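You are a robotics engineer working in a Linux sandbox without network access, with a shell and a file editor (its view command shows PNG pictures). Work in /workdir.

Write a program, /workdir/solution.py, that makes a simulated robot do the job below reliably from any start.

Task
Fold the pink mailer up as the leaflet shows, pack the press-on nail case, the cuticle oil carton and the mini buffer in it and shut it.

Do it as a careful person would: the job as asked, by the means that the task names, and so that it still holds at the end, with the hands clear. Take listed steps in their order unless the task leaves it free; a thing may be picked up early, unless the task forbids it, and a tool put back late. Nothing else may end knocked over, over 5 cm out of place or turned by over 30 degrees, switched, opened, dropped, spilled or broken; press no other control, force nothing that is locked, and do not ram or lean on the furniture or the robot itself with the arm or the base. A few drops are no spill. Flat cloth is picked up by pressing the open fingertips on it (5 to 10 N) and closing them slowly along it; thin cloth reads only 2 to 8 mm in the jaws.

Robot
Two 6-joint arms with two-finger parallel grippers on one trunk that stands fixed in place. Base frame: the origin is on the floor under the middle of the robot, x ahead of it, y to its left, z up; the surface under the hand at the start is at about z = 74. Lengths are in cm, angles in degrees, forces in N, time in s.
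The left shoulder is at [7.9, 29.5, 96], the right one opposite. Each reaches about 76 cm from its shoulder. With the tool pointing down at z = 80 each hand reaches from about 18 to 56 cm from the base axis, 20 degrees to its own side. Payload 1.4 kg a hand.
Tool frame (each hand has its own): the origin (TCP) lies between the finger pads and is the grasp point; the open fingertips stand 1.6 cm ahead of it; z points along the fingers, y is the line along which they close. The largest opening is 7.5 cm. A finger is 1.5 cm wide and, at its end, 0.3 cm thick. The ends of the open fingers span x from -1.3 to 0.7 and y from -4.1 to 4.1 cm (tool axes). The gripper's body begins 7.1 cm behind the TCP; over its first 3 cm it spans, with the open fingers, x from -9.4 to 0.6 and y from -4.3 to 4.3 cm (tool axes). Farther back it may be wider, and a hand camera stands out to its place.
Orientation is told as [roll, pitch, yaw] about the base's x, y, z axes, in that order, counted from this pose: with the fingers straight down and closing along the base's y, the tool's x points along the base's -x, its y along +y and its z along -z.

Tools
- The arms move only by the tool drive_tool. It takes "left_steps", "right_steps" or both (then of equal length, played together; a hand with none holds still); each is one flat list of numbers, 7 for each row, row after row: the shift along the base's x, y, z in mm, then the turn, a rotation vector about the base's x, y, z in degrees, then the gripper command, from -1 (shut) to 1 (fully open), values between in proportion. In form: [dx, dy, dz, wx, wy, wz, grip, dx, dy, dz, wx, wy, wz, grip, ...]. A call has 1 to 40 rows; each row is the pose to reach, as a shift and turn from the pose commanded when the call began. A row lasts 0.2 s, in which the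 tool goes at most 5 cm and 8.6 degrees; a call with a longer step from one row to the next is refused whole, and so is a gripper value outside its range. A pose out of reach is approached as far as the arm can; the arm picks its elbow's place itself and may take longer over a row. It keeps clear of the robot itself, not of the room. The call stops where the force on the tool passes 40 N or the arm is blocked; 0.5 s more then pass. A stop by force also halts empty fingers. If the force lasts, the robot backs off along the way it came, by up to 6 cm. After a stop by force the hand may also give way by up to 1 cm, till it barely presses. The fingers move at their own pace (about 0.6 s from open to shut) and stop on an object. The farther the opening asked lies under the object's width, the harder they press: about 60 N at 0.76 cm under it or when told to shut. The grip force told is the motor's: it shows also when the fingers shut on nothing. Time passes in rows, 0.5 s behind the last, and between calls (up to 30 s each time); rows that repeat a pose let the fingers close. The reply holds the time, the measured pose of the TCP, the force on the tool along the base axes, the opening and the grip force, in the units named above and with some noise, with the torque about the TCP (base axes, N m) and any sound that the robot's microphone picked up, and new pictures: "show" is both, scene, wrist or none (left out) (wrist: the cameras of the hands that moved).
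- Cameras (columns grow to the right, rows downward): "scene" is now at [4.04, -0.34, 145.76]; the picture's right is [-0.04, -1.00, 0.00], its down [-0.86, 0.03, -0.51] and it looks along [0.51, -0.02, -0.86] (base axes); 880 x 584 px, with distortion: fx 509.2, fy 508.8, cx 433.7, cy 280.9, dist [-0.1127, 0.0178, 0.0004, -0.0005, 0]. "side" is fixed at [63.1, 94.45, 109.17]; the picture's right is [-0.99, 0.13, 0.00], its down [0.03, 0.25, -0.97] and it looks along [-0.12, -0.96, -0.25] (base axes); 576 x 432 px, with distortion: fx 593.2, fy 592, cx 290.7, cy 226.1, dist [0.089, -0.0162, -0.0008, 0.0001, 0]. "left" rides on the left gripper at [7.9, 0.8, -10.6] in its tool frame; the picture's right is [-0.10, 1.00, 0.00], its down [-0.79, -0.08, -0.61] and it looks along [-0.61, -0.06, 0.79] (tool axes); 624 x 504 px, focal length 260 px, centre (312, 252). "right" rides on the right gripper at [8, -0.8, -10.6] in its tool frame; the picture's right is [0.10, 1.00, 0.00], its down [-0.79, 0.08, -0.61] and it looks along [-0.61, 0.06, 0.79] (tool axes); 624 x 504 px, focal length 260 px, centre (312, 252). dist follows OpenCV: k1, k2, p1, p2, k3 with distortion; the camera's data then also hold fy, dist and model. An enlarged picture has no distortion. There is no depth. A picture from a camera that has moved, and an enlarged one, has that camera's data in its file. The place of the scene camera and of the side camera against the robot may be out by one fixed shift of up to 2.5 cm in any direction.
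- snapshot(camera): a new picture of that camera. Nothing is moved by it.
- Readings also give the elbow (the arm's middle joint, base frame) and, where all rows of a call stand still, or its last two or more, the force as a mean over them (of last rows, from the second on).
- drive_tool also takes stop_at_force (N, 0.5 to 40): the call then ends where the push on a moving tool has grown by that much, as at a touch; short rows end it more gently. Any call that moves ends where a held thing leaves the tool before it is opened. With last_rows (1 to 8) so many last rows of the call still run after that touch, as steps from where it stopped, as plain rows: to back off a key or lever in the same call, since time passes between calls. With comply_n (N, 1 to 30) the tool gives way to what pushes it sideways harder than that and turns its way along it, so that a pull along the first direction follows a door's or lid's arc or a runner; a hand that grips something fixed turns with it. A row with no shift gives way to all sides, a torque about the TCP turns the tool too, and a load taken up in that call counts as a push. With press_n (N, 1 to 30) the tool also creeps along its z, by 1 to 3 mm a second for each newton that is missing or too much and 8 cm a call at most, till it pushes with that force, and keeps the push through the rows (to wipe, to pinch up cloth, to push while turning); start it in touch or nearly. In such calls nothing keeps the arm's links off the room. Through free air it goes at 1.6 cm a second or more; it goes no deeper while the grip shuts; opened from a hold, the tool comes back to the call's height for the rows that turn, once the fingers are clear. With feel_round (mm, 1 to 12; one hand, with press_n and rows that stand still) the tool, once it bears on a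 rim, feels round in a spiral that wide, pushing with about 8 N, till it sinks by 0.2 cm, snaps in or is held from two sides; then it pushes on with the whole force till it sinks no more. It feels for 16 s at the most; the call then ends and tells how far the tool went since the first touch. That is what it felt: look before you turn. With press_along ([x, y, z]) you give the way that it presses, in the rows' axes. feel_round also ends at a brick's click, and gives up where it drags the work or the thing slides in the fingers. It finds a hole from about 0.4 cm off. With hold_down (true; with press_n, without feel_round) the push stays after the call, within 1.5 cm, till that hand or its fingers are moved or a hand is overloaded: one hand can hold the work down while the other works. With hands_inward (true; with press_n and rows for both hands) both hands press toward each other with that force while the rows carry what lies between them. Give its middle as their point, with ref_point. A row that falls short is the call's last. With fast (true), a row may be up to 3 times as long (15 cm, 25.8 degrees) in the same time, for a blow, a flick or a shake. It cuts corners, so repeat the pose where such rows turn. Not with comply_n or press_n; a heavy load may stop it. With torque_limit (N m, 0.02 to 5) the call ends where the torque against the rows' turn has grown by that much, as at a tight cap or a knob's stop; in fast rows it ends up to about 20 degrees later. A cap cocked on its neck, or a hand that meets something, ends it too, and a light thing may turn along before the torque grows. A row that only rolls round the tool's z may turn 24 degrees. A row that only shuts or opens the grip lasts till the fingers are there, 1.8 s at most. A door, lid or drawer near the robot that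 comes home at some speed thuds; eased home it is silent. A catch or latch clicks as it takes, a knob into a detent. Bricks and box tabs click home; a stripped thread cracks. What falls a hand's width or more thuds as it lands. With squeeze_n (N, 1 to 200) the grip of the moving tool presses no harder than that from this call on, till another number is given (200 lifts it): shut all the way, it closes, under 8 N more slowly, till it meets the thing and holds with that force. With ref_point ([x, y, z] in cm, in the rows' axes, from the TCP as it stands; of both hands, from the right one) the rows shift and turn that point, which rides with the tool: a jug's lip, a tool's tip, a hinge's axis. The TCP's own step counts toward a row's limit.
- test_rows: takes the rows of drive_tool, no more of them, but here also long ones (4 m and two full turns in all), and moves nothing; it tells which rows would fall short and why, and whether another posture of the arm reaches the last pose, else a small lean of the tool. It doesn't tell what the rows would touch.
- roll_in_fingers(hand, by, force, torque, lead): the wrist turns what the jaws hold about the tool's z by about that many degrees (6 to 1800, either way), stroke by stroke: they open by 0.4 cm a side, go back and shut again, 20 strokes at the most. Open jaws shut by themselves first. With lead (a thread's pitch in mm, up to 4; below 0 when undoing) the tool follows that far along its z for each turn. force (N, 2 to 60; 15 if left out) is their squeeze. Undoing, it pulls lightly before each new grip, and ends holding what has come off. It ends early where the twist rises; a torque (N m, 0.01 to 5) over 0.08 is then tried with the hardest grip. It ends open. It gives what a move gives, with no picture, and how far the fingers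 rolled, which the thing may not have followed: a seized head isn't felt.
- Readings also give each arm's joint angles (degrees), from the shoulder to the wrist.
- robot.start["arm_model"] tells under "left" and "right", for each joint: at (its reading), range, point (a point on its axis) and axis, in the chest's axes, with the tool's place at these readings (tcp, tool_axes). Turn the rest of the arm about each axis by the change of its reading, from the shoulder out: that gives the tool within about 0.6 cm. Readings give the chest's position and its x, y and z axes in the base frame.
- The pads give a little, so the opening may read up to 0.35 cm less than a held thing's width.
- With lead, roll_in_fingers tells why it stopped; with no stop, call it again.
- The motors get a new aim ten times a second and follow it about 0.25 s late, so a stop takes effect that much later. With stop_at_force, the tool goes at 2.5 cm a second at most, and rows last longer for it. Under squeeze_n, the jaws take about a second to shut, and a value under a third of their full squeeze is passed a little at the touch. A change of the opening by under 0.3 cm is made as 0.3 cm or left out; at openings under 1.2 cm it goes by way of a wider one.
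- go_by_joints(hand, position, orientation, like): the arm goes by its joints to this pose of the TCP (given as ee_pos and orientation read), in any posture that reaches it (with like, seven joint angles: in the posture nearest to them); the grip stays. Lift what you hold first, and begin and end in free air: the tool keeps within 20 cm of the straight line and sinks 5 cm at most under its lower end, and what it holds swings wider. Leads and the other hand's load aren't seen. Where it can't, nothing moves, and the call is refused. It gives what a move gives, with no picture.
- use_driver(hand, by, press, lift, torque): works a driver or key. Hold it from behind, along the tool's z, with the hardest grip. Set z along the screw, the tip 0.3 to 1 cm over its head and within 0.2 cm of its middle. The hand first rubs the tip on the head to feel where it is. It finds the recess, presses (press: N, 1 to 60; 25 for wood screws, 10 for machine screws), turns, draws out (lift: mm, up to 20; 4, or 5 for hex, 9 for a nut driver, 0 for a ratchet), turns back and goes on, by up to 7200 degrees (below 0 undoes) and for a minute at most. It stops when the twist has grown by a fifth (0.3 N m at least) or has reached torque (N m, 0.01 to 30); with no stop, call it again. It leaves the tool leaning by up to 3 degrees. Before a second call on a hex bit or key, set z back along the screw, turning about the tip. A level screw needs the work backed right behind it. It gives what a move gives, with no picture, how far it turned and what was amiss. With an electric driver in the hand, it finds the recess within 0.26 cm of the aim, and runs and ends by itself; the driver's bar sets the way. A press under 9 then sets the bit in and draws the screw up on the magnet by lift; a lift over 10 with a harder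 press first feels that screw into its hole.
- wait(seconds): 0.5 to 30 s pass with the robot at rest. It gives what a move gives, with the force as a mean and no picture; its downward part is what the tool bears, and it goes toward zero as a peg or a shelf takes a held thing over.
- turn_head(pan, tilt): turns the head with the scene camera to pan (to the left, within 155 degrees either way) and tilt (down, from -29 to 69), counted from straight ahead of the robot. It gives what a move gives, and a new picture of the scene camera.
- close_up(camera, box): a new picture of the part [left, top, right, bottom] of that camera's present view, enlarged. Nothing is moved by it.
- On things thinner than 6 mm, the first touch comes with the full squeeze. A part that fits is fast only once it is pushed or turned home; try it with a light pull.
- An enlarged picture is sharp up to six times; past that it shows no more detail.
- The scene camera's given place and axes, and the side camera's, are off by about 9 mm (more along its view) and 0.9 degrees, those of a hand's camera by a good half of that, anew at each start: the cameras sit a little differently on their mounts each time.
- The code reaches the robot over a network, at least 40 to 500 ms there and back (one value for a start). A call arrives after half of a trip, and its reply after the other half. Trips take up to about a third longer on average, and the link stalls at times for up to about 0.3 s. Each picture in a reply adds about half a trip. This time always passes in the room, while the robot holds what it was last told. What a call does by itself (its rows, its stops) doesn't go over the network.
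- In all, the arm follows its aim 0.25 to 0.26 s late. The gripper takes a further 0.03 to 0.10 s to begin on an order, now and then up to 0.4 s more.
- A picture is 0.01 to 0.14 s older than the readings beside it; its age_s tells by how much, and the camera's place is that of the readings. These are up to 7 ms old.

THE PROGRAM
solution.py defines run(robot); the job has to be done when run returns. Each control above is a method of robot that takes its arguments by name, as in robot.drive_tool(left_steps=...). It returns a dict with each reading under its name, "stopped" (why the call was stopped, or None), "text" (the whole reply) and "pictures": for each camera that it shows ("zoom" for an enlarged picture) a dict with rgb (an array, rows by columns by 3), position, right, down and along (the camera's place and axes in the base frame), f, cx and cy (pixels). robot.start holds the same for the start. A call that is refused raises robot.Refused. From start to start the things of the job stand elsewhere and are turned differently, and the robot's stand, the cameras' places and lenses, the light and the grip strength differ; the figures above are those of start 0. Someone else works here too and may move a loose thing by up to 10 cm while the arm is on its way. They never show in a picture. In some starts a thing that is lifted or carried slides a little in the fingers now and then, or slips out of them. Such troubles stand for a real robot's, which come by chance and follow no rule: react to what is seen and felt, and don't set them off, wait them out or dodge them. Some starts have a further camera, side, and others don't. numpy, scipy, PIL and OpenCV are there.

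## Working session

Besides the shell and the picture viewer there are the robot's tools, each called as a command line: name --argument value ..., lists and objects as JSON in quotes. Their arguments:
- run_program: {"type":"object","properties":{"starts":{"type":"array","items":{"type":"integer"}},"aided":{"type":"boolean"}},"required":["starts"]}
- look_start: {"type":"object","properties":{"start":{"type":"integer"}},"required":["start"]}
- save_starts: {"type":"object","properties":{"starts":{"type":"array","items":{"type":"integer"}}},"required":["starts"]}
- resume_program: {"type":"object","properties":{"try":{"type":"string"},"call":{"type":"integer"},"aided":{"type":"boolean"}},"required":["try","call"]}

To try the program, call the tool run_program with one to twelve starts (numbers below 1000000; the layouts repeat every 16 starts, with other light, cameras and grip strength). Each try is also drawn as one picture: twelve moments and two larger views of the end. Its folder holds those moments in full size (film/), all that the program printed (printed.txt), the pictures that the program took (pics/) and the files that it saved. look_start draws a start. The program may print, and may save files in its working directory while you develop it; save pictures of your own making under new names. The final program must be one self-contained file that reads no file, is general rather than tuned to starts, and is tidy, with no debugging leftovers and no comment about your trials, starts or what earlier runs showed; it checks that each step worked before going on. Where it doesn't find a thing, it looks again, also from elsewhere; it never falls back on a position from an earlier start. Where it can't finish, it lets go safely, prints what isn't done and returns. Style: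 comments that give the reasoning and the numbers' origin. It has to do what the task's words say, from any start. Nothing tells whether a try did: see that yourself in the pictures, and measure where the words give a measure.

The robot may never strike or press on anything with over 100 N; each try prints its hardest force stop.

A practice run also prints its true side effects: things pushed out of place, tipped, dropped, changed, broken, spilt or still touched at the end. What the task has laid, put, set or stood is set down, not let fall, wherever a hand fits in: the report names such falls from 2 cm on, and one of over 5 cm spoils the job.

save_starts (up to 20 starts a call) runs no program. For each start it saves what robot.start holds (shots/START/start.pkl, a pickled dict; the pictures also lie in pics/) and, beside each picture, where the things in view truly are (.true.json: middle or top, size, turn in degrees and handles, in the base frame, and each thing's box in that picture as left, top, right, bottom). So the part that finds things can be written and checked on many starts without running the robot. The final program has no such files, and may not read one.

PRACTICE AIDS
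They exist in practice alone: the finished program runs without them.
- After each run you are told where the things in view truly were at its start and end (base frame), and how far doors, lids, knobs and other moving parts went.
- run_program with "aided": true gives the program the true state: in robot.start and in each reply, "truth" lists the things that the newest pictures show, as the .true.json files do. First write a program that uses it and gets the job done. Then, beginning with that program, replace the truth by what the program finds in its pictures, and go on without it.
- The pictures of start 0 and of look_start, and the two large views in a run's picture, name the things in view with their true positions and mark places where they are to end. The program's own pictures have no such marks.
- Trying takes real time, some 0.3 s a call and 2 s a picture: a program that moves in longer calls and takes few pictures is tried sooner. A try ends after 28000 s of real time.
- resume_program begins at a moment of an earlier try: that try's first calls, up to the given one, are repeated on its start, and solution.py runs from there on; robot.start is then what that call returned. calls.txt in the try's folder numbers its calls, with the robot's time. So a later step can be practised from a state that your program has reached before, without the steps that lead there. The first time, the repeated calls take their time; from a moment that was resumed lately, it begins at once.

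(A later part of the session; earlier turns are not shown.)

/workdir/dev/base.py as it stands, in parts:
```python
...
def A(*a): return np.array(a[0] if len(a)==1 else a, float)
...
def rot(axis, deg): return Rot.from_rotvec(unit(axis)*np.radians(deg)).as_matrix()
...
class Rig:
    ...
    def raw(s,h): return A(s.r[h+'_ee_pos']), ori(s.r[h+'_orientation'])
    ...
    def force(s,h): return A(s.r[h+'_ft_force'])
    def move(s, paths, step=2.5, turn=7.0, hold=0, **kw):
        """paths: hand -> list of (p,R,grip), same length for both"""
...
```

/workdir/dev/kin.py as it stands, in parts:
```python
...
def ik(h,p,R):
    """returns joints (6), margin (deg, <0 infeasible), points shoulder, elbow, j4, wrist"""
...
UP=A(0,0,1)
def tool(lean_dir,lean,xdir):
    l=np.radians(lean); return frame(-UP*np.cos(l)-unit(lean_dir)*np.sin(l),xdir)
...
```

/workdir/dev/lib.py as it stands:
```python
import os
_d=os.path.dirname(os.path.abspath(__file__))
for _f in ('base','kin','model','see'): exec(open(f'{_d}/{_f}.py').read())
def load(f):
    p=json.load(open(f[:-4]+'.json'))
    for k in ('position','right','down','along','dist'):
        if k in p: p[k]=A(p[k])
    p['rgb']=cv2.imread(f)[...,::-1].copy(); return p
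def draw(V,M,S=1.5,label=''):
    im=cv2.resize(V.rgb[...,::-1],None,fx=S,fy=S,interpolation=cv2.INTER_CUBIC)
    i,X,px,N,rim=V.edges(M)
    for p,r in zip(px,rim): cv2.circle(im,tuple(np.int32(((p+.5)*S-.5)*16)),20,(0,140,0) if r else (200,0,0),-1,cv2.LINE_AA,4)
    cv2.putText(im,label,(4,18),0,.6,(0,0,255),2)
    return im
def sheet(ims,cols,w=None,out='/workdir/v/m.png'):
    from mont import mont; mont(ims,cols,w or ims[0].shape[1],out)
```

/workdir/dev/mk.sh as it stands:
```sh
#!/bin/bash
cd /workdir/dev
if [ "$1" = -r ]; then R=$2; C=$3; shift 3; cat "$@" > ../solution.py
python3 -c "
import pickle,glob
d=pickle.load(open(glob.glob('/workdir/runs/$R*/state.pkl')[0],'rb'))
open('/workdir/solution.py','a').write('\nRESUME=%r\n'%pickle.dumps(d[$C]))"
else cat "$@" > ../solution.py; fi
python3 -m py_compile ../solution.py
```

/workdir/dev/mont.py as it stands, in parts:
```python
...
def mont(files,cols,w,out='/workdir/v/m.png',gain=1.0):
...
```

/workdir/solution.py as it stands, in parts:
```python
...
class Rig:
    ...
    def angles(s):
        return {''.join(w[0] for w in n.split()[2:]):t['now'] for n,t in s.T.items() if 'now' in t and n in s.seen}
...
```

View /workdir/v/m.png

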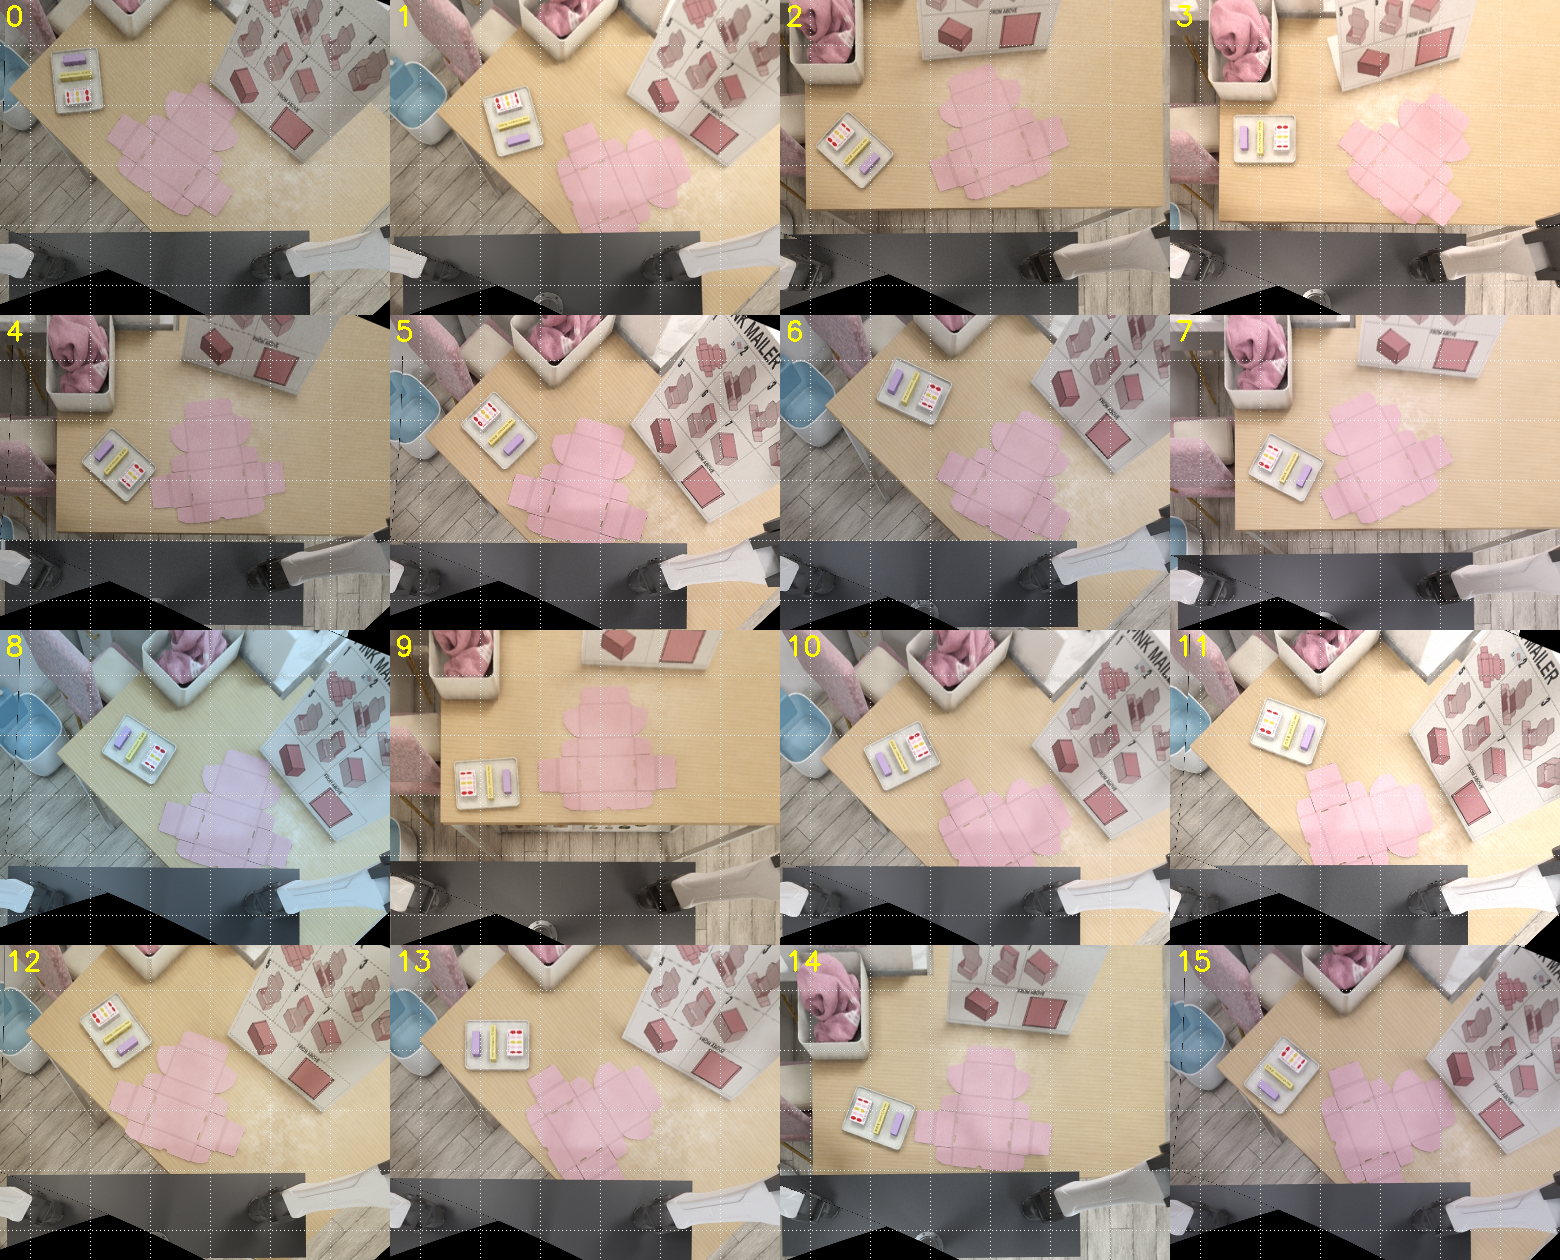

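```bash
cd /workdir/dev
cat > e8.py <<'E'
def run(robot):
    g=Rig(robot); rng=np.random.default_rng(1); D=[]
    for r,az,z,lean in ((28,0,88,0),(40,5,86,0),(47,-15,86,10),(56,20,90,40)):
        base={}
        for h,s in (('right',1),('left',-1)):
            e=rot(UP,s*(az-15))@A(1,0,0); base[h]=(A(6,-30*s,z)+e*r,tool(-e,lean,-e))
        for i in range(9):
            q0={h:ik(h,*g.raw(h))[0] for h in base}
            k=1 if i<6 else .25
            g.move({h:[(p+rng.uniform(-2.5,2.5,3)*k,rot(rng.normal(size=3),8*k)@R)] for h,(p,R) in base.items()},step=2 if i%2 else 3.5)
            for h in base: D.append((h=='right',r,*q0[h],*ik(h,*g.cmd[h])[0],*ik(h,*g.raw(h))[0],*g.force(h),*(g.raw(h)[0]-g.cmd[h][0])))
    np.save('d.npy',A(D))
E
./mk.sh base.py kin.py model.py see.py prim.py e8.py
```

```text
(no output)
```

run_program --starts '[9,3]' --aided true

```text
start 9: the program ran to its end; ended at 45 s after 36 calls; force stops 0; side effects: none; picture: runs/042_start9/film.png
truly, at the start (base frame, cm): pink mailer middle [48.3, -21.2, 74.1], turned -88.0 degrees; press-on nail case middle [44.1, 24.9, 75.2], turned 4.0 degrees; pink mailer inside top [48.7, -21.2, 74.3], turned -88.0 degrees; cuticle oil carton middle [44.6, 17.7, 75.2], turned 4.0 degrees; mini buffer middle [45.0, 12.2, 75.2], turned 4.0 degrees; pink mailer left front ear middle [39.0, -9.4, 74.1], turned to -0.0 degrees (shut 90.0, open 0.0); pink mailer front wall middle [39.2, -21.5, 74.1], turned to 0.0 degrees (shut 90.0, open 0.0); pink mailer left outer wall middle [47.9, -8.2, 74.1], turned to -0.0 degrees (shut 90.0, open 0.0); pink mailer left wall top middle [47.8, -4.7, 74.1], turned to 0.0 degrees (shut 90.0, open 0.0); pink mailer left inner wall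 middle [47.6, -1.3, 74.1], turned to 0.0 degrees (shut 90.0, open 0.0); pink mailer right front ear middle [39.7, -33.6, 74.1], turned to -0.0 degrees (shut 90.0, open 0.0); pink mailer left back ear middle [56.8, -8.8, 74.1], turned to 0.0 degrees (shut 90.0, open 0.0); pink mailer back wall middle [57.3, -20.9, 74.1], turned to -0.0 degrees (shut 90.0, open 0.0); pink mailer right outer wall middle [48.7, -34.2, 74.1], turned to -0.0 degrees (shut 90.0, open 0.0); pink mailer right wall top middle [48.8, -37.7, 74.1], turned to 0.0 degrees (shut 90.0, open 0.0); pink mailer right back ear middle [57.5, -33.1, 74.1], turned to 0.0 degrees (shut 90.0, open 0.0)
truly, at the end (base frame, cm): pink mailer middle [48.3, -21.2, 74.1], turned -88.0 degrees; press-on nail case middle [44.1, 24.9, 75.2], turned 4.0 degrees; pink mailer inside top [48.7, -21.2, 74.3], turned -88.0 degrees; cuticle oil carton middle [44.6, 17.7, 75.2], turned 4.0 degrees; mini buffer middle [45.0, 12.2, 75.2], turned 4.0 degrees; pink mailer back wall middle [57.3, -20.9, 74.1], turned to -0.0 degrees (shut 90.0, open 0.0); pink mailer lid middle [66.2, -20.7, 74.1], turned to -0.0 degrees (shut 90.0, open 0.0); pink mailer right lid wing middle [66.6, -31.7, 74.1], turned to 0.0 degrees (shut 90.0, open 0.0); pink mailer right back ear middle [57.5, -33.1, 74.1], turned to 0.0 degrees (shut 90.0, open 0.0); pink mailer tuck flap middle [74.7, -20.4, 74.1], turned to -0.0 degrees (shut 90.0, open 0.0); pink mailer right outer wall middle [48.7, -34.2, 74.1], turned to -0.0 degrees (shut 90.0, open 0.0); pink mailer left lid wing middle [65.9, -9.6, 74.1], turned to 0.0 degrees (shut 90.0, open 0.0); pink mailer left back ear middle [56.8, -8.8, 74.1], turned to 0.0 degrees (shut 90.0, open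 0.0); pink mailer right wall top middle [48.8, -37.7, 74.1], turned to 0.0 degrees (shut 90.0, open 0.0); cream order tray middle [44.5, 18.9, 74.6], turned 4.0 degrees; pink mailer right inner wall middle [48.9, -41.1, 74.1], turned to 0.0 degrees (shut 90.0, open 0.0)
truly, parts that move: pink mailer left front ear turns from 90 (shut) to 0 (open) degrees: -0 at the start, -0 to -0 on the way, -0 at the end; pink mailer front wall turns from 90 (shut) to 0 (open) degrees: 0 at the start, 0 to 0 on the way, 0 at the end; pink mailer left outer wall turns from 90 (shut) to 0 (open) degrees: -0 at the start, -0 to -0 on the way, -0 at the end; pink mailer left wall top turns from 90 (shut) to 0 (open) degrees: 0 at the start, 0 to 0 on the way, 0 at the end; pink mailer left inner wall turns from 90 (shut) to 0 (open) degrees: 0 at the start, 0 to 0 on the way, 0 at the end; pink mailer right front ear turns from 90 (shut) to 0 (open) degrees: -0 at the start, -0 to -0 on the way, -0 at the end; pink mailer left back ear turns from 90 (shut) to 0 (open) degrees: 0 at the start, 0 to 0 on the way, 0 at the end; pink mailer back wall turns from 90 (shut) to 0 (open) degrees: -0 at the start, -0 to -0 on the way, -0 at the end

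start 3: the program ran to its end; ended at 48 s after 36 calls; force stops 0; side effects: none; picture: runs/042_start3/film.png
truly, at the start (base frame, cm): pink mailer middle [39.0, -27.4, 74.1], turned -127.0 degrees; press-on nail case middle [49.9, 13.0, 75.2], turned -179.0 degrees; pink mailer inside top [39.3, -27.7, 74.3], turned -127.0 degrees; cuticle oil carton middle [49.8, 20.2, 75.2], turned -179.0 degrees; mini buffer middle [49.7, 25.8, 75.2], turned -179.0 degrees; pink mailer left front ear middle [39.2, -12.4, 74.1], turned to -0.0 degrees (shut 90.0, open 0.0); pink mailer front wall middle [31.8, -21.9, 74.1], turned to 0.0 degrees (shut 90.0, open 0.0); pink mailer left outer wall middle [46.8, -17.1, 74.1], turned to -0.0 degrees (shut 90.0, open 0.0); pink mailer left wall top middle [49.0, -14.3, 74.1], turned to 0.0 degrees (shut 90.0, open 0.0); pink mailer right front ear middle [24.5, -31.6, 74.1], turned to -0.0 degrees (shut 90.0, open 0.0); pink mailer left inner wall middle [51.0, -11.6, 74.1], turned to 0.0 degrees (shut 90.0, open 0.0); pink mailer right outer wall middle [31.1, -37.8, 74.1], turned to -0.0 degrees (shut 90.0, open 0.0); pink mailer left back ear middle [53.4, -23.2, 74.1], turned to 0.0 degrees (shut 90.0, open 0.0); pink mailer back wall middle [46.2, -32.9, 74.1], turned to -0.0 degrees (shut 90.0, open 0.0); pink mailer right wall top middle [29.0, -40.5, 74.1], turned to 0.0 degrees (shut 90.0, open 0.0); pink mailer right inner wall middle [26.9, -43.3, 74.1], turned to 0.0 degrees (shut 90.0, open 0.0)
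truly, at the end (base frame, cm): pink mailer middle [39.0, -27.4, 74.1], turned -127.0 degrees; press-on nail case middle [49.9, 13.0, 75.2], turned -179.0 degrees; pink mailer inside top [39.3, -27.7, 74.3], turned -127.0 degrees; cuticle oil carton middle [49.8, 20.2, 75.2], turned -179.0 degrees; mini buffer middle [49.7, 25.8, 75.2], turned -179.0 degrees; pink mailer left lid wing middle [60.0, -29.5, 74.1], turned to 0.0 degrees (shut 90.0, open 0.0); pink mailer left back ear middle [53.4, -23.2, 74.1], turned to 0.0 degrees (shut 90.0, open 0.0); pink staff t-shirt middle [78.4, 24.6, 78.9], its own corners (two of the hem, then the upper outer ends) [[90.8, 25.2, 75.3], [77.2, 24.9, 74.5], [88.5, 32.1, 74.5], [85.8, 18.4, 74.5]], the middle of its top edge [64.7, 27.7, 74.6], 12% lying open; mailer leaflet middle [81.6, -24.5, 87.3], turned -73.0 degrees; cream order tray middle [49.8, 19.0, 74.6], turned -179.0 degrees; shirt basket middle [77.5, 25.0, 77.5], turned -90.0 degrees; pink mailer lid middle [53.2, -38.3, 74.1], turned to -0.0 degrees (shut 90.0, open 0.0); pink mailer left wall top middle [49.0, -14.3, 74.1], turned to 0.0 degrees (shut 90.0, open 0.0); pink mailer left outer wall middle [46.8, -17.1, 74.1], turned to -0.0 degrees (shut 90.0, open 0.0); pink mailer back wall middle [46.2, -32.9, 74.1], turned to -0.0 degrees (shut 90.0, open 0.0); pink mailer left inner wall middle [51.0, -11.6, 74.1], turned to 0.0 degrees (shut 90.0, open 0.0)
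truly, parts that move: pink mailer left front ear turns from 90 (shut) to 0 (open) degrees: -0 at the start, -0 to -0 on the way, -0 at the end; pink mailer front wall turns from 90 (shut) to 0 (open) degrees: 0 at the start, 0 to 0 on the way, 0 at the end; pink mailer left outer wall turns from 90 (shut) to 0 (open) degrees: -0 at the start, -0 to -0 on the way, -0 at the end; pink mailer left wall top turns from 90 (shut) to 0 (open) degrees: 0 at the start, 0 to 0 on the way, 0 at the end; pink mailer right front ear turns from 90 (shut) to 0 (open) degrees: -0 at the start, -0 to -0 on the way, -0 at the end; pink mailer left inner wall turns from 90 (shut) to 0 (open) degrees: 0 at the start, 0 to 0 on the way, 0 at the end; pink mailer right outer wall turns from 90 (shut) to 0 (open) degrees: -0 at the start, -0 to -0 on the way, -0 at the end; pink mailer left back ear turns from 90 (shut) to 0 (open) degrees: 0 at the start, 0 to 0 on the way, 0 at the end
```

```bash
cd /workdir/dev; cat > t.py <<'E'
from lib import *
import matplotlib
E
cat > t.py <<'E'
from lib import *
for s in (9,3):
    D=np.load(f'/workdir/runs/042_start{s}/d.npy')
    for arm in (1,0):
        d=D[D[:,0]==arm]; q0,qc,qm=d[:,2:8],d[:,8:14],d[:,14:20]; e=qc-qm; mv=qm-q0
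        print('start',s,'right' if arm else 'left')
        for j in range(6):
            out=[]
            for r in (28,40,47,56):
                i=d[:,1]==r; P=i&(mv[:,j]>.3); N=i&(mv[:,j]<-.3)
                f=lambda m: f'{e[m,j].mean():5.2f}~{e[m,j].std():.2f}' if m.any() else '   -     '
                out.append(f'{f(P)} {f(N)}')
            print('  J%d'%(j+1),' | '.join(out))
E
python3 t.py
```

```text
start 9 right
  J1  0.29~0.12 -0.30~0.14 |  0.38~0.17 -0.37~0.20 |  0.37~0.09 -0.22~0.13 |  0.25~0.19 -0.17~0.08
  J2  1.03~0.13 -1.36~0.14 |  1.47~0.19 -1.56~0.21 |  1.27~0.03 -1.90~0.34 |  1.56~0.03 -1.15~0.43
  J3  0.89~0.27 -1.04~0.21 |  0.89~0.30 -1.16~0.23 |  1.21~0.43 -1.19~0.34 |  0.58~0.72 -1.37~0.40
  J4  1.65~1.12 -1.37~0.59 |  1.61~0.70 -1.70~0.76 |  1.03~1.75 -2.00~0.67 |  0.89~1.16 -1.89~0.27
  J5  1.27~0.50 -1.25~0.95 |  1.00~0.24 -1.23~0.37 |  1.14~0.34 -1.22~0.46 |  1.13~0.12 -1.11~0.31
  J6  0.35~0.90 -1.12~0.25 |  1.12~0.39 -1.27~0.28 |  1.16~0.30 -1.25~0.27 |  0.41~0.86 -0.89~0.04
start 9 left
  J1  0.29~0.05 -0.43~0.15 |  0.28~0.16 -0.29~0.08 |  0.22~0.00 -0.33~0.16 |  0.35~0.10 -0.22~0.11
  J2  1.00~0.18 -1.22~0.43 |  1.32~0.09 -1.70~0.00 |  1.55~0.22 -1.69~0.96 |  1.83~0.17 -0.78~1.58
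  J3  0.84~0.23 -1.34~0.00 |  0.72~0.07 -1.28~0.09 |  0.75~0.28 -1.32~0.27 |  0.60~0.75 -1.32~0.27
  J4  1.78~0.59 -1.02~0.93 |  1.20~0.07 -0.74~0.44 |  1.46~0.71 -1.33~0.69 |  1.94~1.64 -2.99~0.89
  J5  1.14~0.21 -1.15~0.18 |  1.13~0.22 -1.59~0.51 |  1.03~0.12 -1.23~0.17 |  1.13~0.33 -1.33~0.15
  J6  1.02~0.12 -0.79~0.92 |  0.56~0.53 -1.07~0.11 |  1.10~0.27 -1.08~0.10 |  0.52~0.96 -1.20~0.21
start 3 right
  J1  0.12~0.05 -0.63~0.28 |  0.43~0.18 -0.33~0.28 |  0.36~0.06 -0.39~0.12 |  0.29~0.10 -0.28~0.07
  J2  1.14~0.33 -1.09~0.06 |  1.11~0.88 -1.17~0.03 |  1.15~0.33 -1.45~0.30 |  1.63~0.24 -0.80~0.61
  J3  0.69~0.29 -1.00~0.35 |  0.42~0.10 -1.35~0.53 |  0.26~0.53 -2.09~0.68 |  0.25~0.69 -1.48~0.62
  J4  1.73~0.29 -1.15~0.76 |  1.64~1.14 -1.12~0.31 |  1.44~1.03 -1.13~1.91 |  1.42~0.28 -1.51~0.39
  J5  1.29~0.37 -1.71~0.23 |  1.10~0.23 -1.39~0.31 |  1.41~0.23 -1.57~0.51 |  0.89~0.50 -1.31~0.19
  J6  0.19~0.82 -1.21~0.27 |  1.24~0.39 -1.14~0.22 |  1.33~0.43 -1.28~0.24 |  1.05~0.00 -0.72~0.08
start 3 left
  J1  0.24~0.18 -0.58~0.11 |  0.23~0.18 -0.37~0.17 |  0.39~0.08 -0.28~0.06 |  0.41~0.20 -0.15~0.16
  J2  1.18~0.00 -1.27~0.57 |  0.99~0.18 -1.32~0.24 |  1.38~0.36 -1.68~0.90 |  1.61~0.63 -0.82~1.50
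  J3  0.66~0.33 -1.32~0.00 |  0.34~0.57 -0.67~0.29 |  0.60~0.38 -0.87~0.81 |  0.63~1.27 -1.24~0.64
  J4  1.85~0.78 -1.09~0.26 |  1.08~0.20 -0.88~0.33 |  1.55~0.39 -1.52~0.47 |  1.88~1.70 -2.33~1.37
  J5  1.26~0.26 -1.08~0.18 |  1.10~0.25 -1.51~0.49 |  1.10~0.24 -1.05~0.30 |  1.12~0.22 -1.31~0.20
  J6  1.32~0.48 -1.02~0.50 |  0.47~0.52 -0.95~0.35 |  1.00~0.08 -0.72~0.22 |  0.31~0.87 -0.89~0.34
```

```bash
mkdir -p /workdir/src; cd /workdir/src
cat > a_geo.py <<'E'
from itertools import product

import cv2
import numpy as np
from scipy.optimize import least_squares
from scipy.spatial.transform import Rotation

# ---------------------------------------------------------------- geometry (cm, degrees, N)

TABLE = 74.0
UP = np.array([0.0, 0.0, 1.0])
HANDS = ('left', 'right')
OTHER = {'left': 'right', 'right': 'left'}


def vec(*a):
    return np.array(a[0] if len(a) == 1 else a, float)


def norm(v):
    return np.linalg.norm(v, axis=-1)


def unit(v):
    return vec(v) / (norm(v)[..., None] + 1e-12)


def dot(a, b):
    return (a * b).sum(-1)


def cos(deg):
    return np.cos(np.radians(deg))


def sin(deg):
    return np.sin(np.radians(deg))


def atan2(y, x):
    return np.degrees(np.arctan2(y, x))


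def wrap(deg, period=360):
    return (deg + period / 2) % period - period / 2


def spin(w):
    """The rotation matrix of a rotation vector."""
    return Rotation.from_rotvec(w, degrees=True).as_matrix()


def rot(axis, deg):
    return spin(unit(axis) * deg)


def rotvec(R):
    return Rotation.from_matrix(R).as_rotvec(degrees=True)


def axes(z, x):
    """Tool axes with the fingers along z and the camera's side as near to x as can be."""
    z = unit(z)
    x = unit(x - z * dot(x, z)[..., None])
    return np.stack([x, np.cross(z, x), z], -1)


def project(cam, P):
    P = np.atleast_2d(P) - cam['position']
    depth = P @ cam['along']
    x, y = P @ cam['right'] / depth, P @ cam['down'] / depth
    if 'dist' in cam:
        k1, k2, p1, p2, k3 = cam['dist']
        r = x * x + y * y
        k = 1 + k1 * r + k2 * r * r + k3 * r ** 3
        x, y = x * k + 2 * p1 * x * y + p2 * (r + 2 * x * x), y * k + p1 * (r + 2 * y * y) + 2 * p2 * x * y
    return np.stack([cam['f'] * x + cam['cx'], cam.get('fy', cam['f']) * y + cam['cy']], -1)


class Failed(Exception):
    """A step did not work; the text says which."""


E
cat > b_arm.py <<'E'
# ---------------------------------------------------------------- the arms

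# Link lengths and joint ranges as robot.start['arm_model'] gives them; the left arm mirrors the right.
MIRROR = {'right': 1, 'left': -1}
FOOT = {'right': vec(6, -30, 96), 'left': vec(6, 30, 96)}
UPPER_ARM, FOREARM, FOREARM_BEND, WRIST = 26.4, 25.22, 13.76, 7.39
TCP_FROM_WRIST = vec(4.39, 0, 16.63)
RANGES = vec([(-148, 173), (-88, 118), (2, 175), (-88, 88), (2, 178), (-118, 118)])
TIP = 1.6
WIDE = 7.5


def arm_plane(azimuth):
    """The way out from the shoulder, and the way across the arm's plane."""
    out = np.stack([cos(azimuth), sin(azimuth), 0 * azimuth], -1)
    return out, np.cross(UP, out)


def dipped(out, deg):
    return out * cos(deg)[..., None] - UP * sin(deg)[..., None]


def ik(hand, P, R):
    """Joint angles for TCP poses, the degrees left to the nearest limit, and shoulder, elbow and wrist joints."""
    wrist = P - R @ TCP_FROM_WRIST
    azimuth = atan2(wrist[..., 1] - FOOT[hand][1], wrist[..., 0] - FOOT[hand][0])
    out, across = arm_plane(azimuth)
    x, z = R[..., 0], R[..., 2]
    pitch = atan2(-z[..., 2], dot(z, out))
    swing = np.degrees(np.arcsin(np.clip(dot(z, across), -1, 1)))
    shoulder, knuckle = FOOT[hand] + 2 * out, wrist - WRIST * dipped(out, pitch)
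    span = norm(knuckle - shoulder)

    def angle_between(a, b, opposite):
        return np.degrees(np.arccos(np.clip((a * a + b * b - opposite ** 2) / (2 * a * b), -1, 1)))
    q2 = 90 - atan2((knuckle - shoulder)[..., 2], dot(knuckle - shoulder, out)) - angle_between(UPPER_ARM, span, FOREARM)
    q3 = 180 - angle_between(UPPER_ARM, FOREARM, span) + FOREARM_BEND
    x0, m = -dipped(out, pitch - 90), MIRROR[hand]
    q = np.stack([m * azimuth, q2, q3, pitch - q2 - q3 + 90, 90 - m * swing, m * atan2(dot(np.cross(x0, x), z), dot(x0, x))], -1)
    # A straight elbow is a limit too: a centimetre of reach left counts as 8 degrees.
    margin = np.minimum(np.minimum(q - RANGES[:, 0], RANGES[:, 1] - q).min(-1), 8 * (UPPER_ARM + FOREARM - span))
    return q, margin, (shoulder, shoulder + UPPER_ARM * dipped(out, q2 - 90), knuckle, wrist)


def fk(hand, q):
    m = MIRROR[hand]
    out, across = arm_plane(m * q[..., 0])
    forearm = q[..., 1] + q[..., 2] - 90
    pitch, swing, roll = forearm + q[..., 3], (m * (90 - q[..., 4]))[..., None], m * q[..., 5:]
    wrist = (FOOT[hand] + 2 * out + UPPER_ARM * dipped(out, q[..., 1] - 90)
             + FOREARM * dipped(out, forearm - FOREARM_BEND) + WRIST * dipped(out, pitch))
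    z, x0 = dipped(out, pitch) * cos(swing) + across * sin(swing), -dipped(out, pitch - 90)
    R = axes(z, x0 * cos(roll) + np.cross(z, x0) * sin(roll))
    return wrist + R @ TCP_FROM_WRIST, R


def hand_balls():
    """Balls that fill a hand, as the pictures show it: x, y, z, radius, and the side to which each opens."""
    # A finger is a plate that widens at 45 degrees away from the camera, toward its 'heel', and thickens to 2.4 cm.
    levels = [(1.35, .3, -.4, 2), (0.2, .55, -1.7, 2), (-1.1, .75, -2.9, 3), (-2.4, 1.2, -4, 4), (-3.7, 1.7, -5, 4), (-5.2, 2.3, -8.6, 6)]
    balls = [(x, s * t / 2, z, t / 2, s) for z, t, heel, n in levels for x in np.linspace(.6 - t / 2, heel, n) for s in (-1, 1)]
    fingers = len(balls)
    balls += [(x, y, -7.5, 1.4, 0) for x in (-.7, -3.3, -5.9, -8.5) for y in (-3, -1, 1, 3)]
    balls += [(-4.4, 0, z, 3, 0) for z in (-10.5, -13, -15.5, -18)]
    balls += [(8.5, 0, -12, 2.3, 0), (5, 0, -12.4, .9, 0), (3, 0, -12.4, .9, 0), (1, 0, -12.4, .9, 0)]
    return vec(balls), fingers


BALLS, FINGER_BALLS = hand_balls()
END_BALLS = 8


def body(hand, P, R, opening):
    """Middles and radii of balls that fill hand and arm, and the degrees left to the joints' limits."""
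    _, margin, (shoulder, elbow, knuckle, wrist) = ik(hand, P, R)
    local = BALLS[:, :3] + (np.asarray(opening)[..., None] * BALLS[:, 4] / 2)[..., None] * vec(0, 1, 0)
    back = unit(np.cross(wrist - knuckle, np.cross(UP, wrist - FOOT[hand])))
    arm = [wrist + 5.5 * back, knuckle + 4 * back] + [knuckle + (elbow - knuckle) * k for k in np.linspace(0, 1, 6)]
    arm.append((shoulder + elbow) / 2)
    X = np.concatenate([P[..., None, :] + local @ np.swapaxes(R, -1, -2), np.stack(arm, -2)], -2)
    return X, np.r_[BALLS[:, 3], 3.4, 3.4, 4.2, 4.2, 4.4, 4.6, 5, 5.5, 5.5], margin


def fingertip(R, opening, toward):
    """From the TCP to the end of the gripping face of the finger that is farther toward a direction."""
    return R[..., 2] * TIP + R[..., 1] * (np.sign(dot(R[..., 1], toward)) * opening / 2)[..., None]


def corner_drop(R):
    """How far the lower corner of a leaning finger's 1.2 cm wide end lies under its middle."""
    return 0.6 * np.abs(R[..., 2, 0])[..., None] * UP


E
cat > c_rig.py <<'E'
# ---------------------------------------------------------------- moving

# Friction stops each joint this far short of its aim (read off aim and arrival in free moves, less a sixth).
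SLACK = vec(0.28, 1.15, 0.85, 1.1, 1.0, 0.9)
DOWN = [0, 0, -1]


class Hand:
    """What is known of one hand. Poses are true ones: readings put right by what its camera last saw."""

    def __init__(self, name, reading):
        self.name = name
        self.shift, self.turn = np.zeros(3), np.eye(3)
        self.heading = np.zeros(6)
        self.mounts = []
        self.holding = None
        self.read(reading)
        self.jaws = self.opening
        self.resume()

    def read(self, reading):
        turned = Rotation.from_euler('xyz', reading[self.name + '_orientation'], degrees=True).as_matrix()
        self.raw = vec(reading[self.name + '_ee_pos']), turned @ np.diag([-1.0, 1.0, -1.0])
        self.opening = reading[self.name + '_opening']
        self.force = vec(reading[self.name + '_ft_force'])

    def resume(self):
        """Take the place where the hand is as its aim; rows are relative, so whatever presses it there stays."""
        self.joints = ik(self.name, *self.raw)[0]

    @property
    def pose(self):
        return self.raw[0] + self.shift, self.turn @ self.raw[1]

    @property
    def aim(self):
        p, R = fk(self.name, self.joints)
        return p + self.shift, self.turn @ R

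    def command(self, p, R):
        """Aim at a pose, and give the one to command: each joint is led by its slack in the way that it moves."""
        q = ik(self.name, p - self.shift, self.turn.T @ R)[0]
        self.heading = np.clip(self.heading + (q - self.joints) / 0.15, -1, 1)
        self.joints = q
        return self.commanded()

    def commanded(self):
        return fk(self.name, self.joints + SLACK * self.heading)


class Rig:
    """The robot's calls, and the newest readings."""

    def __init__(self, robot):
        self.robot = robot
        self.hands = {name: Hand(name, robot.start) for name in HANDS}
        self.reply = robot.start

    def call(self, name, **args):
        self.reply = getattr(self.robot, name)(**args)
        for hand in self.hands.values():
            if hand.name + '_ee_pos' in self.reply:
                hand.read(self.reply)
        return self.reply

    def picture(self, camera):
        return self.call('snapshot', camera=camera)['pictures'][camera]

    def move(self, name, path, step=2.5, rest=0, **options):
        """Drive through poses (p, R, opening; None keeps the last). True if nothing stopped the hand."""
        hand = self.hands[name]
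        rows = [(*hand.commanded(), 0)]
        for p, R, jaws in path:
            p0, R0 = hand.aim
            shift, turn = (0 * p0 if p is None else p - p0), (0 * p0 if R is None else rotvec(R @ R0.T))
            hand.jaws = hand.jaws if jaws is None else jaws
            n = int(max(norm(shift) / step, norm(turn) / 7) - 1e-3) + 1
            for k in np.arange(1, n + 1) / n:
                (a, Ra, _), (b, Rb) = rows[-1], hand.command(p0 + shift * k, spin(turn * k) @ R0)
                w = rotvec(Rb @ Ra.T)
                parts = int(max(norm(b - a) / 4.9, norm(w) / 8.5)) + 1
                rows += [(a + (b - a) * j, spin(w * j) @ Ra, hand.jaws) for j in np.arange(1, parts + 1) / parts]
        rows += rows[-1:] * rest
        for first in range(0, len(rows) - 1, 40):
            p0, R0, _ = rows[first]
            steps = [float(v) for p, R, jaws in rows[first + 1:first + 41]
                     for v in (*(10 * (p - p0)), *rotvec(R @ R0.T), np.clip(2 * jaws / WIDE - 1, -1, 1))]
            reply = self.call('drive_tool', **{name + '_steps': steps}, **options)
            if reply['stopped'] or 'out of reach' in reply['text']:
                hand.heading *= 0
                hand.resume()
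                return False
        return True

    def go(self, name, p=None, R=None, jaws=None, **options):
        return self.move(name, [(p, R, jaws)], **options)

    def nudge(self, name, shift, jaws=None, **options):
        return self.go(name, self.hands[name].aim[0] + shift, None, jaws, **options)

    def settle(self, name, p, R, within=0.2, tries=2):
        """Add what the hand still lacks of a pose to its aim."""
        hand = self.hands[name]
        for _ in range(tries):
            at, turned = hand.pose
            error = rotvec(R @ turned.T)
            if norm(p - at) < within and norm(error) < 2.5:
                break
            self.go(name, hand.aim[0] + 0.9 * (p - at), spin(0.7 * error) @ hand.aim[1])

    def press(self, name, force, rows=8, **options):
        self.go(name, rest=rows - 1, press_n=force, press_along=DOWN, **options)
        self.hands[name].resume()


E
cat > d_model.py <<'E'
# ---------------------------------------------------------------- the mailer

CARD = 0.3


def blank():
    """Panel -> (parent, a point of its crease, the way out from it, outline), measured on the flat blank.

    u runs to the right and v to the back, from the middle of the base.
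    """
    def box(u0, u1, v0, v1):
        return [(u0, v0), (u1, v0), (u1, v1), (u0, v1)]
    tuck = [(-8.17, 23.6), (8.17, 23.6), (8.17, 27.5), (6.4, 29.3), (-6.4, 29.3), (-8.17, 27.5)]
    ear = [(9.5, 6.1), (14.95, 6.1), (14.95, 10.3), (12.35, 11.75), (9.5, 11.75)]
    wing = [(8.73 + 5.27 * k, 12.4 + 5.0 * k ** 1.8) for k in np.linspace(0, 1, 6)] + [(14, 21.1), (8.73, 23)]
    inner = [(16.82, -5.6), (22.85, -5.3), (22.85, 5.3), (16.82, 5.6)]
    panels = {'base': (None, (0, 0), (1, 0), box(-9.82, 9.82, -5.9, 5.9)),
              'front': ('base', (0, -5.9), (0, -1), box(-9.48, 9.48, -12.2, -5.9)),
              'back': ('base', (0, 5.9), (0, 1), box(-9.48, 9.48, 5.9, 12.2)),
              'lid': ('back', (0, 12.2), (0, 1), box(-8.73, 8.73, 12.2, 23.6)),
              'tuck': ('lid', (0, 23.6), (0, 1), tuck)}
    for side, s in (('R', 1), ('L', -1)):
        for name, parent, crease, outline in (('fear', 'front', 9.5, [(u, -v) for u, v in ear]), ('bear', 'back', 9.5, ear),
                                              ('wing', 'lid', 8.73, wing), ('outer', 'base', 9.82, box(9.82, 16.12, -5.9, 5.9)),
                                              ('top', 'outer' + side, 16.12, box(16.12, 16.82, -5.6, 5.6)),
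                                              ('inner', 'top' + side, 16.82, inner)):
            panels[name + side] = parent, (s * crease, 0), (s, 0), [(s * u, v) for u, v in outline]
    return panels


def half_planes(outline):
    """Inward normals and offsets of a convex outline's sides."""
    P = vec(outline)
    N = unit((np.roll(P, -1, 0) - P)[:, ::-1] * (-1, 1))
    N *= np.sign(dot(P.mean(0) - P, N))[:, None]
    return N.T, dot(P, N)


PANELS = blank()
SIDES = {name: half_planes(panel[3]) for name, panel in PANELS.items()}
SIGN = {'R': 1, 'L': -1}


def springs_back_to(bend):
    """The angle at which a crease rests after it was bent this far (a line through measured pairs)."""
    return 0.62 * max(bend - 14, 0)


def bend_for(rest):
    return rest / 0.62 + 14


class Mailer:
    """The middle and turn of the base, and the angle of every crease."""

    def __init__(self, centre, yaw, **angles):
        self.centre, self.yaw = vec(centre[0], centre[1], TABLE), yaw
        self.angle = {name: angles.get(name, 0.0) for name in PANELS}
        self.R = rot(UP, yaw)
        self.u, self.v = self.R[:, 0], self.R[:, 1]
        self.frames = {'base': (self.R, self.centre + UP * CARD / 2)}

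    def but(self, **angles):
        return Mailer(self.centre, self.yaw, **{**self.angle, **angles})

    def moved(self, centre, yaw):
        return Mailer(centre, yaw, **self.angle)

    def at(self, u, v, z=0.0):
        return self.centre + self.R @ vec(u, v, z)

    def local(self, p):
        return (p - self.centre) @ self.R

    def frame(self, name):
        """Turn and shift that take a panel from the flat blank to where it is."""
        if name not in self.frames:
            parent, crease, out, _ = PANELS[name]
            R, t = self.frame(parent)
            Q = R @ rot((out[1], -out[0], 0), self.angle[name])
            self.frames[name] = Q, t + (R - Q) @ vec(*crease, 0)
        return self.frames[name]

    def on(self, name, u, v, w=0.0):
        """Where a point of the blank is; w is its height over the middle of the card."""
        R, t = self.frame(name)
        return t + R @ vec(u, v, w)

    def crease(self, name):
        """A point of a panel's crease, the way out from it on the flat, and the way that the panel first rises."""
        parent, point, out, _ = PANELS[name]
        R = self.frame(parent)[0]
        return self.on(parent, *point), R @ vec(*out, 0), R[:, 2]

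    def outline(self, name):
        return vec([self.on(name, *p) for p in PANELS[name][3]])

    def beside(self, name, X):
        """How far points lie outside a panel's outline (below 0: inside), and how far over its middle."""
        R, t = self.frame(name)
        L, (N, offset) = (X - t) @ R, SIDES[name]
        return (offset - L[..., :2] @ N).max(-1), L[..., 2]

    def gap(self, name, X):
        outside, over = self.beside(name, X)
        return np.hypot(np.maximum(outside, 0), over) - CARD / 2


E
cat > mk.sh <<'E'
#!/bin/bash
# mk.sh [-r RUN CALL] extra files...   (core files a_..p_ are always included)
cd /workdir/src
R=; if [ "$1" = -r ]; then R=$2; C=$3; shift 3; fi
cat [a-p]_*.py "$@" > ../solution.py
[ -n "$R" ] && python3 -c "
import pickle,glob
d=pickle.load(open(glob.glob('/workdir/runs/$R*/state.pkl')[0],'rb'))
open('/workdir/solution.py','a').write('\nRESUME=%r\n'%d[$C])"
python3 -m py_compile ../solution.py
E
chmod +x mk.sh
cat > lib.py <<'E'
import glob as _g, json, os, sys, time, pickle
for _f in sorted(_g.glob('/workdir/src/[a-p]_*.py')): exec(compile(open(_f).read(), _f, 'exec'))
np.set_printoptions(precision=2, suppress=True, linewidth=200)
def load(f):
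    p=json.load(open(f[:-4]+'.json'))
    for k in ('position','right','down','along','dist'):
        if k in p: p[k]=vec(p[k])
    p['rgb']=cv2.imread(f)[...,::-1].copy(); return p
def sheet(ims,cols,w=None,out='/workdir/v/m.png'):
    sys.path.append('/workdir/dev'); from mont import mont; mont(ims,cols,w or ims[0].shape[1],out)
E
cat > t.py <<'E'
from lib import *
rng=np.random.default_rng(0)
q=rng.uniform(RANGES[:,0]*.3+20,RANGES[:,1]*.5,(2000,6)); q[:,2]+=20
import importlib.util
old={}
for f in ('base','kin','model'): exec(open(f'/workdir/dev/{f}.py').read(),old)
for h in HANDS:
    P,R=fk(h,q); q2,m,_=ik(h,P,R); print(np.median(np.abs(q2-q).max(1)), np.abs(old['fk'](h,q[0])[0]-P[0]).max())
    t=time.time(); X,r,m=body(h,P,R,3.); print(X.shape,time.time()-t)
    print(X[0,-9:-7], old['hand_spheres'](h,P[0],R[0],3)[-7:-5,:3])
M=Mailer((40,0),-100); t=time.time(); [M.gap(n,X) for n in PANELS]; print(time.time()-t, FINGER_BALLS)
E
python3 t.py
```

```text
4.120082053304941e-11 0.0032501521727681393
(2000, 75, 3) 0.014521360397338867
[[ 23.71  11.51 149.98]
 [ 20.53  14.82 144.  ]] [[ 23.71  11.51 149.98]
 [ 20.53  14.82 144.  ]]
4.120082053304941e-11 0.0032501521727681393
(2000, 75, 3) 0.015137434005737305
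[[ 23.71 -11.51 149.98]
 [ 20.53 -14.82 144.  ]] [[ 23.71 -11.51 149.98]
 [ 20.53 -14.82 144.  ]]
0.2888813018798828 42
```

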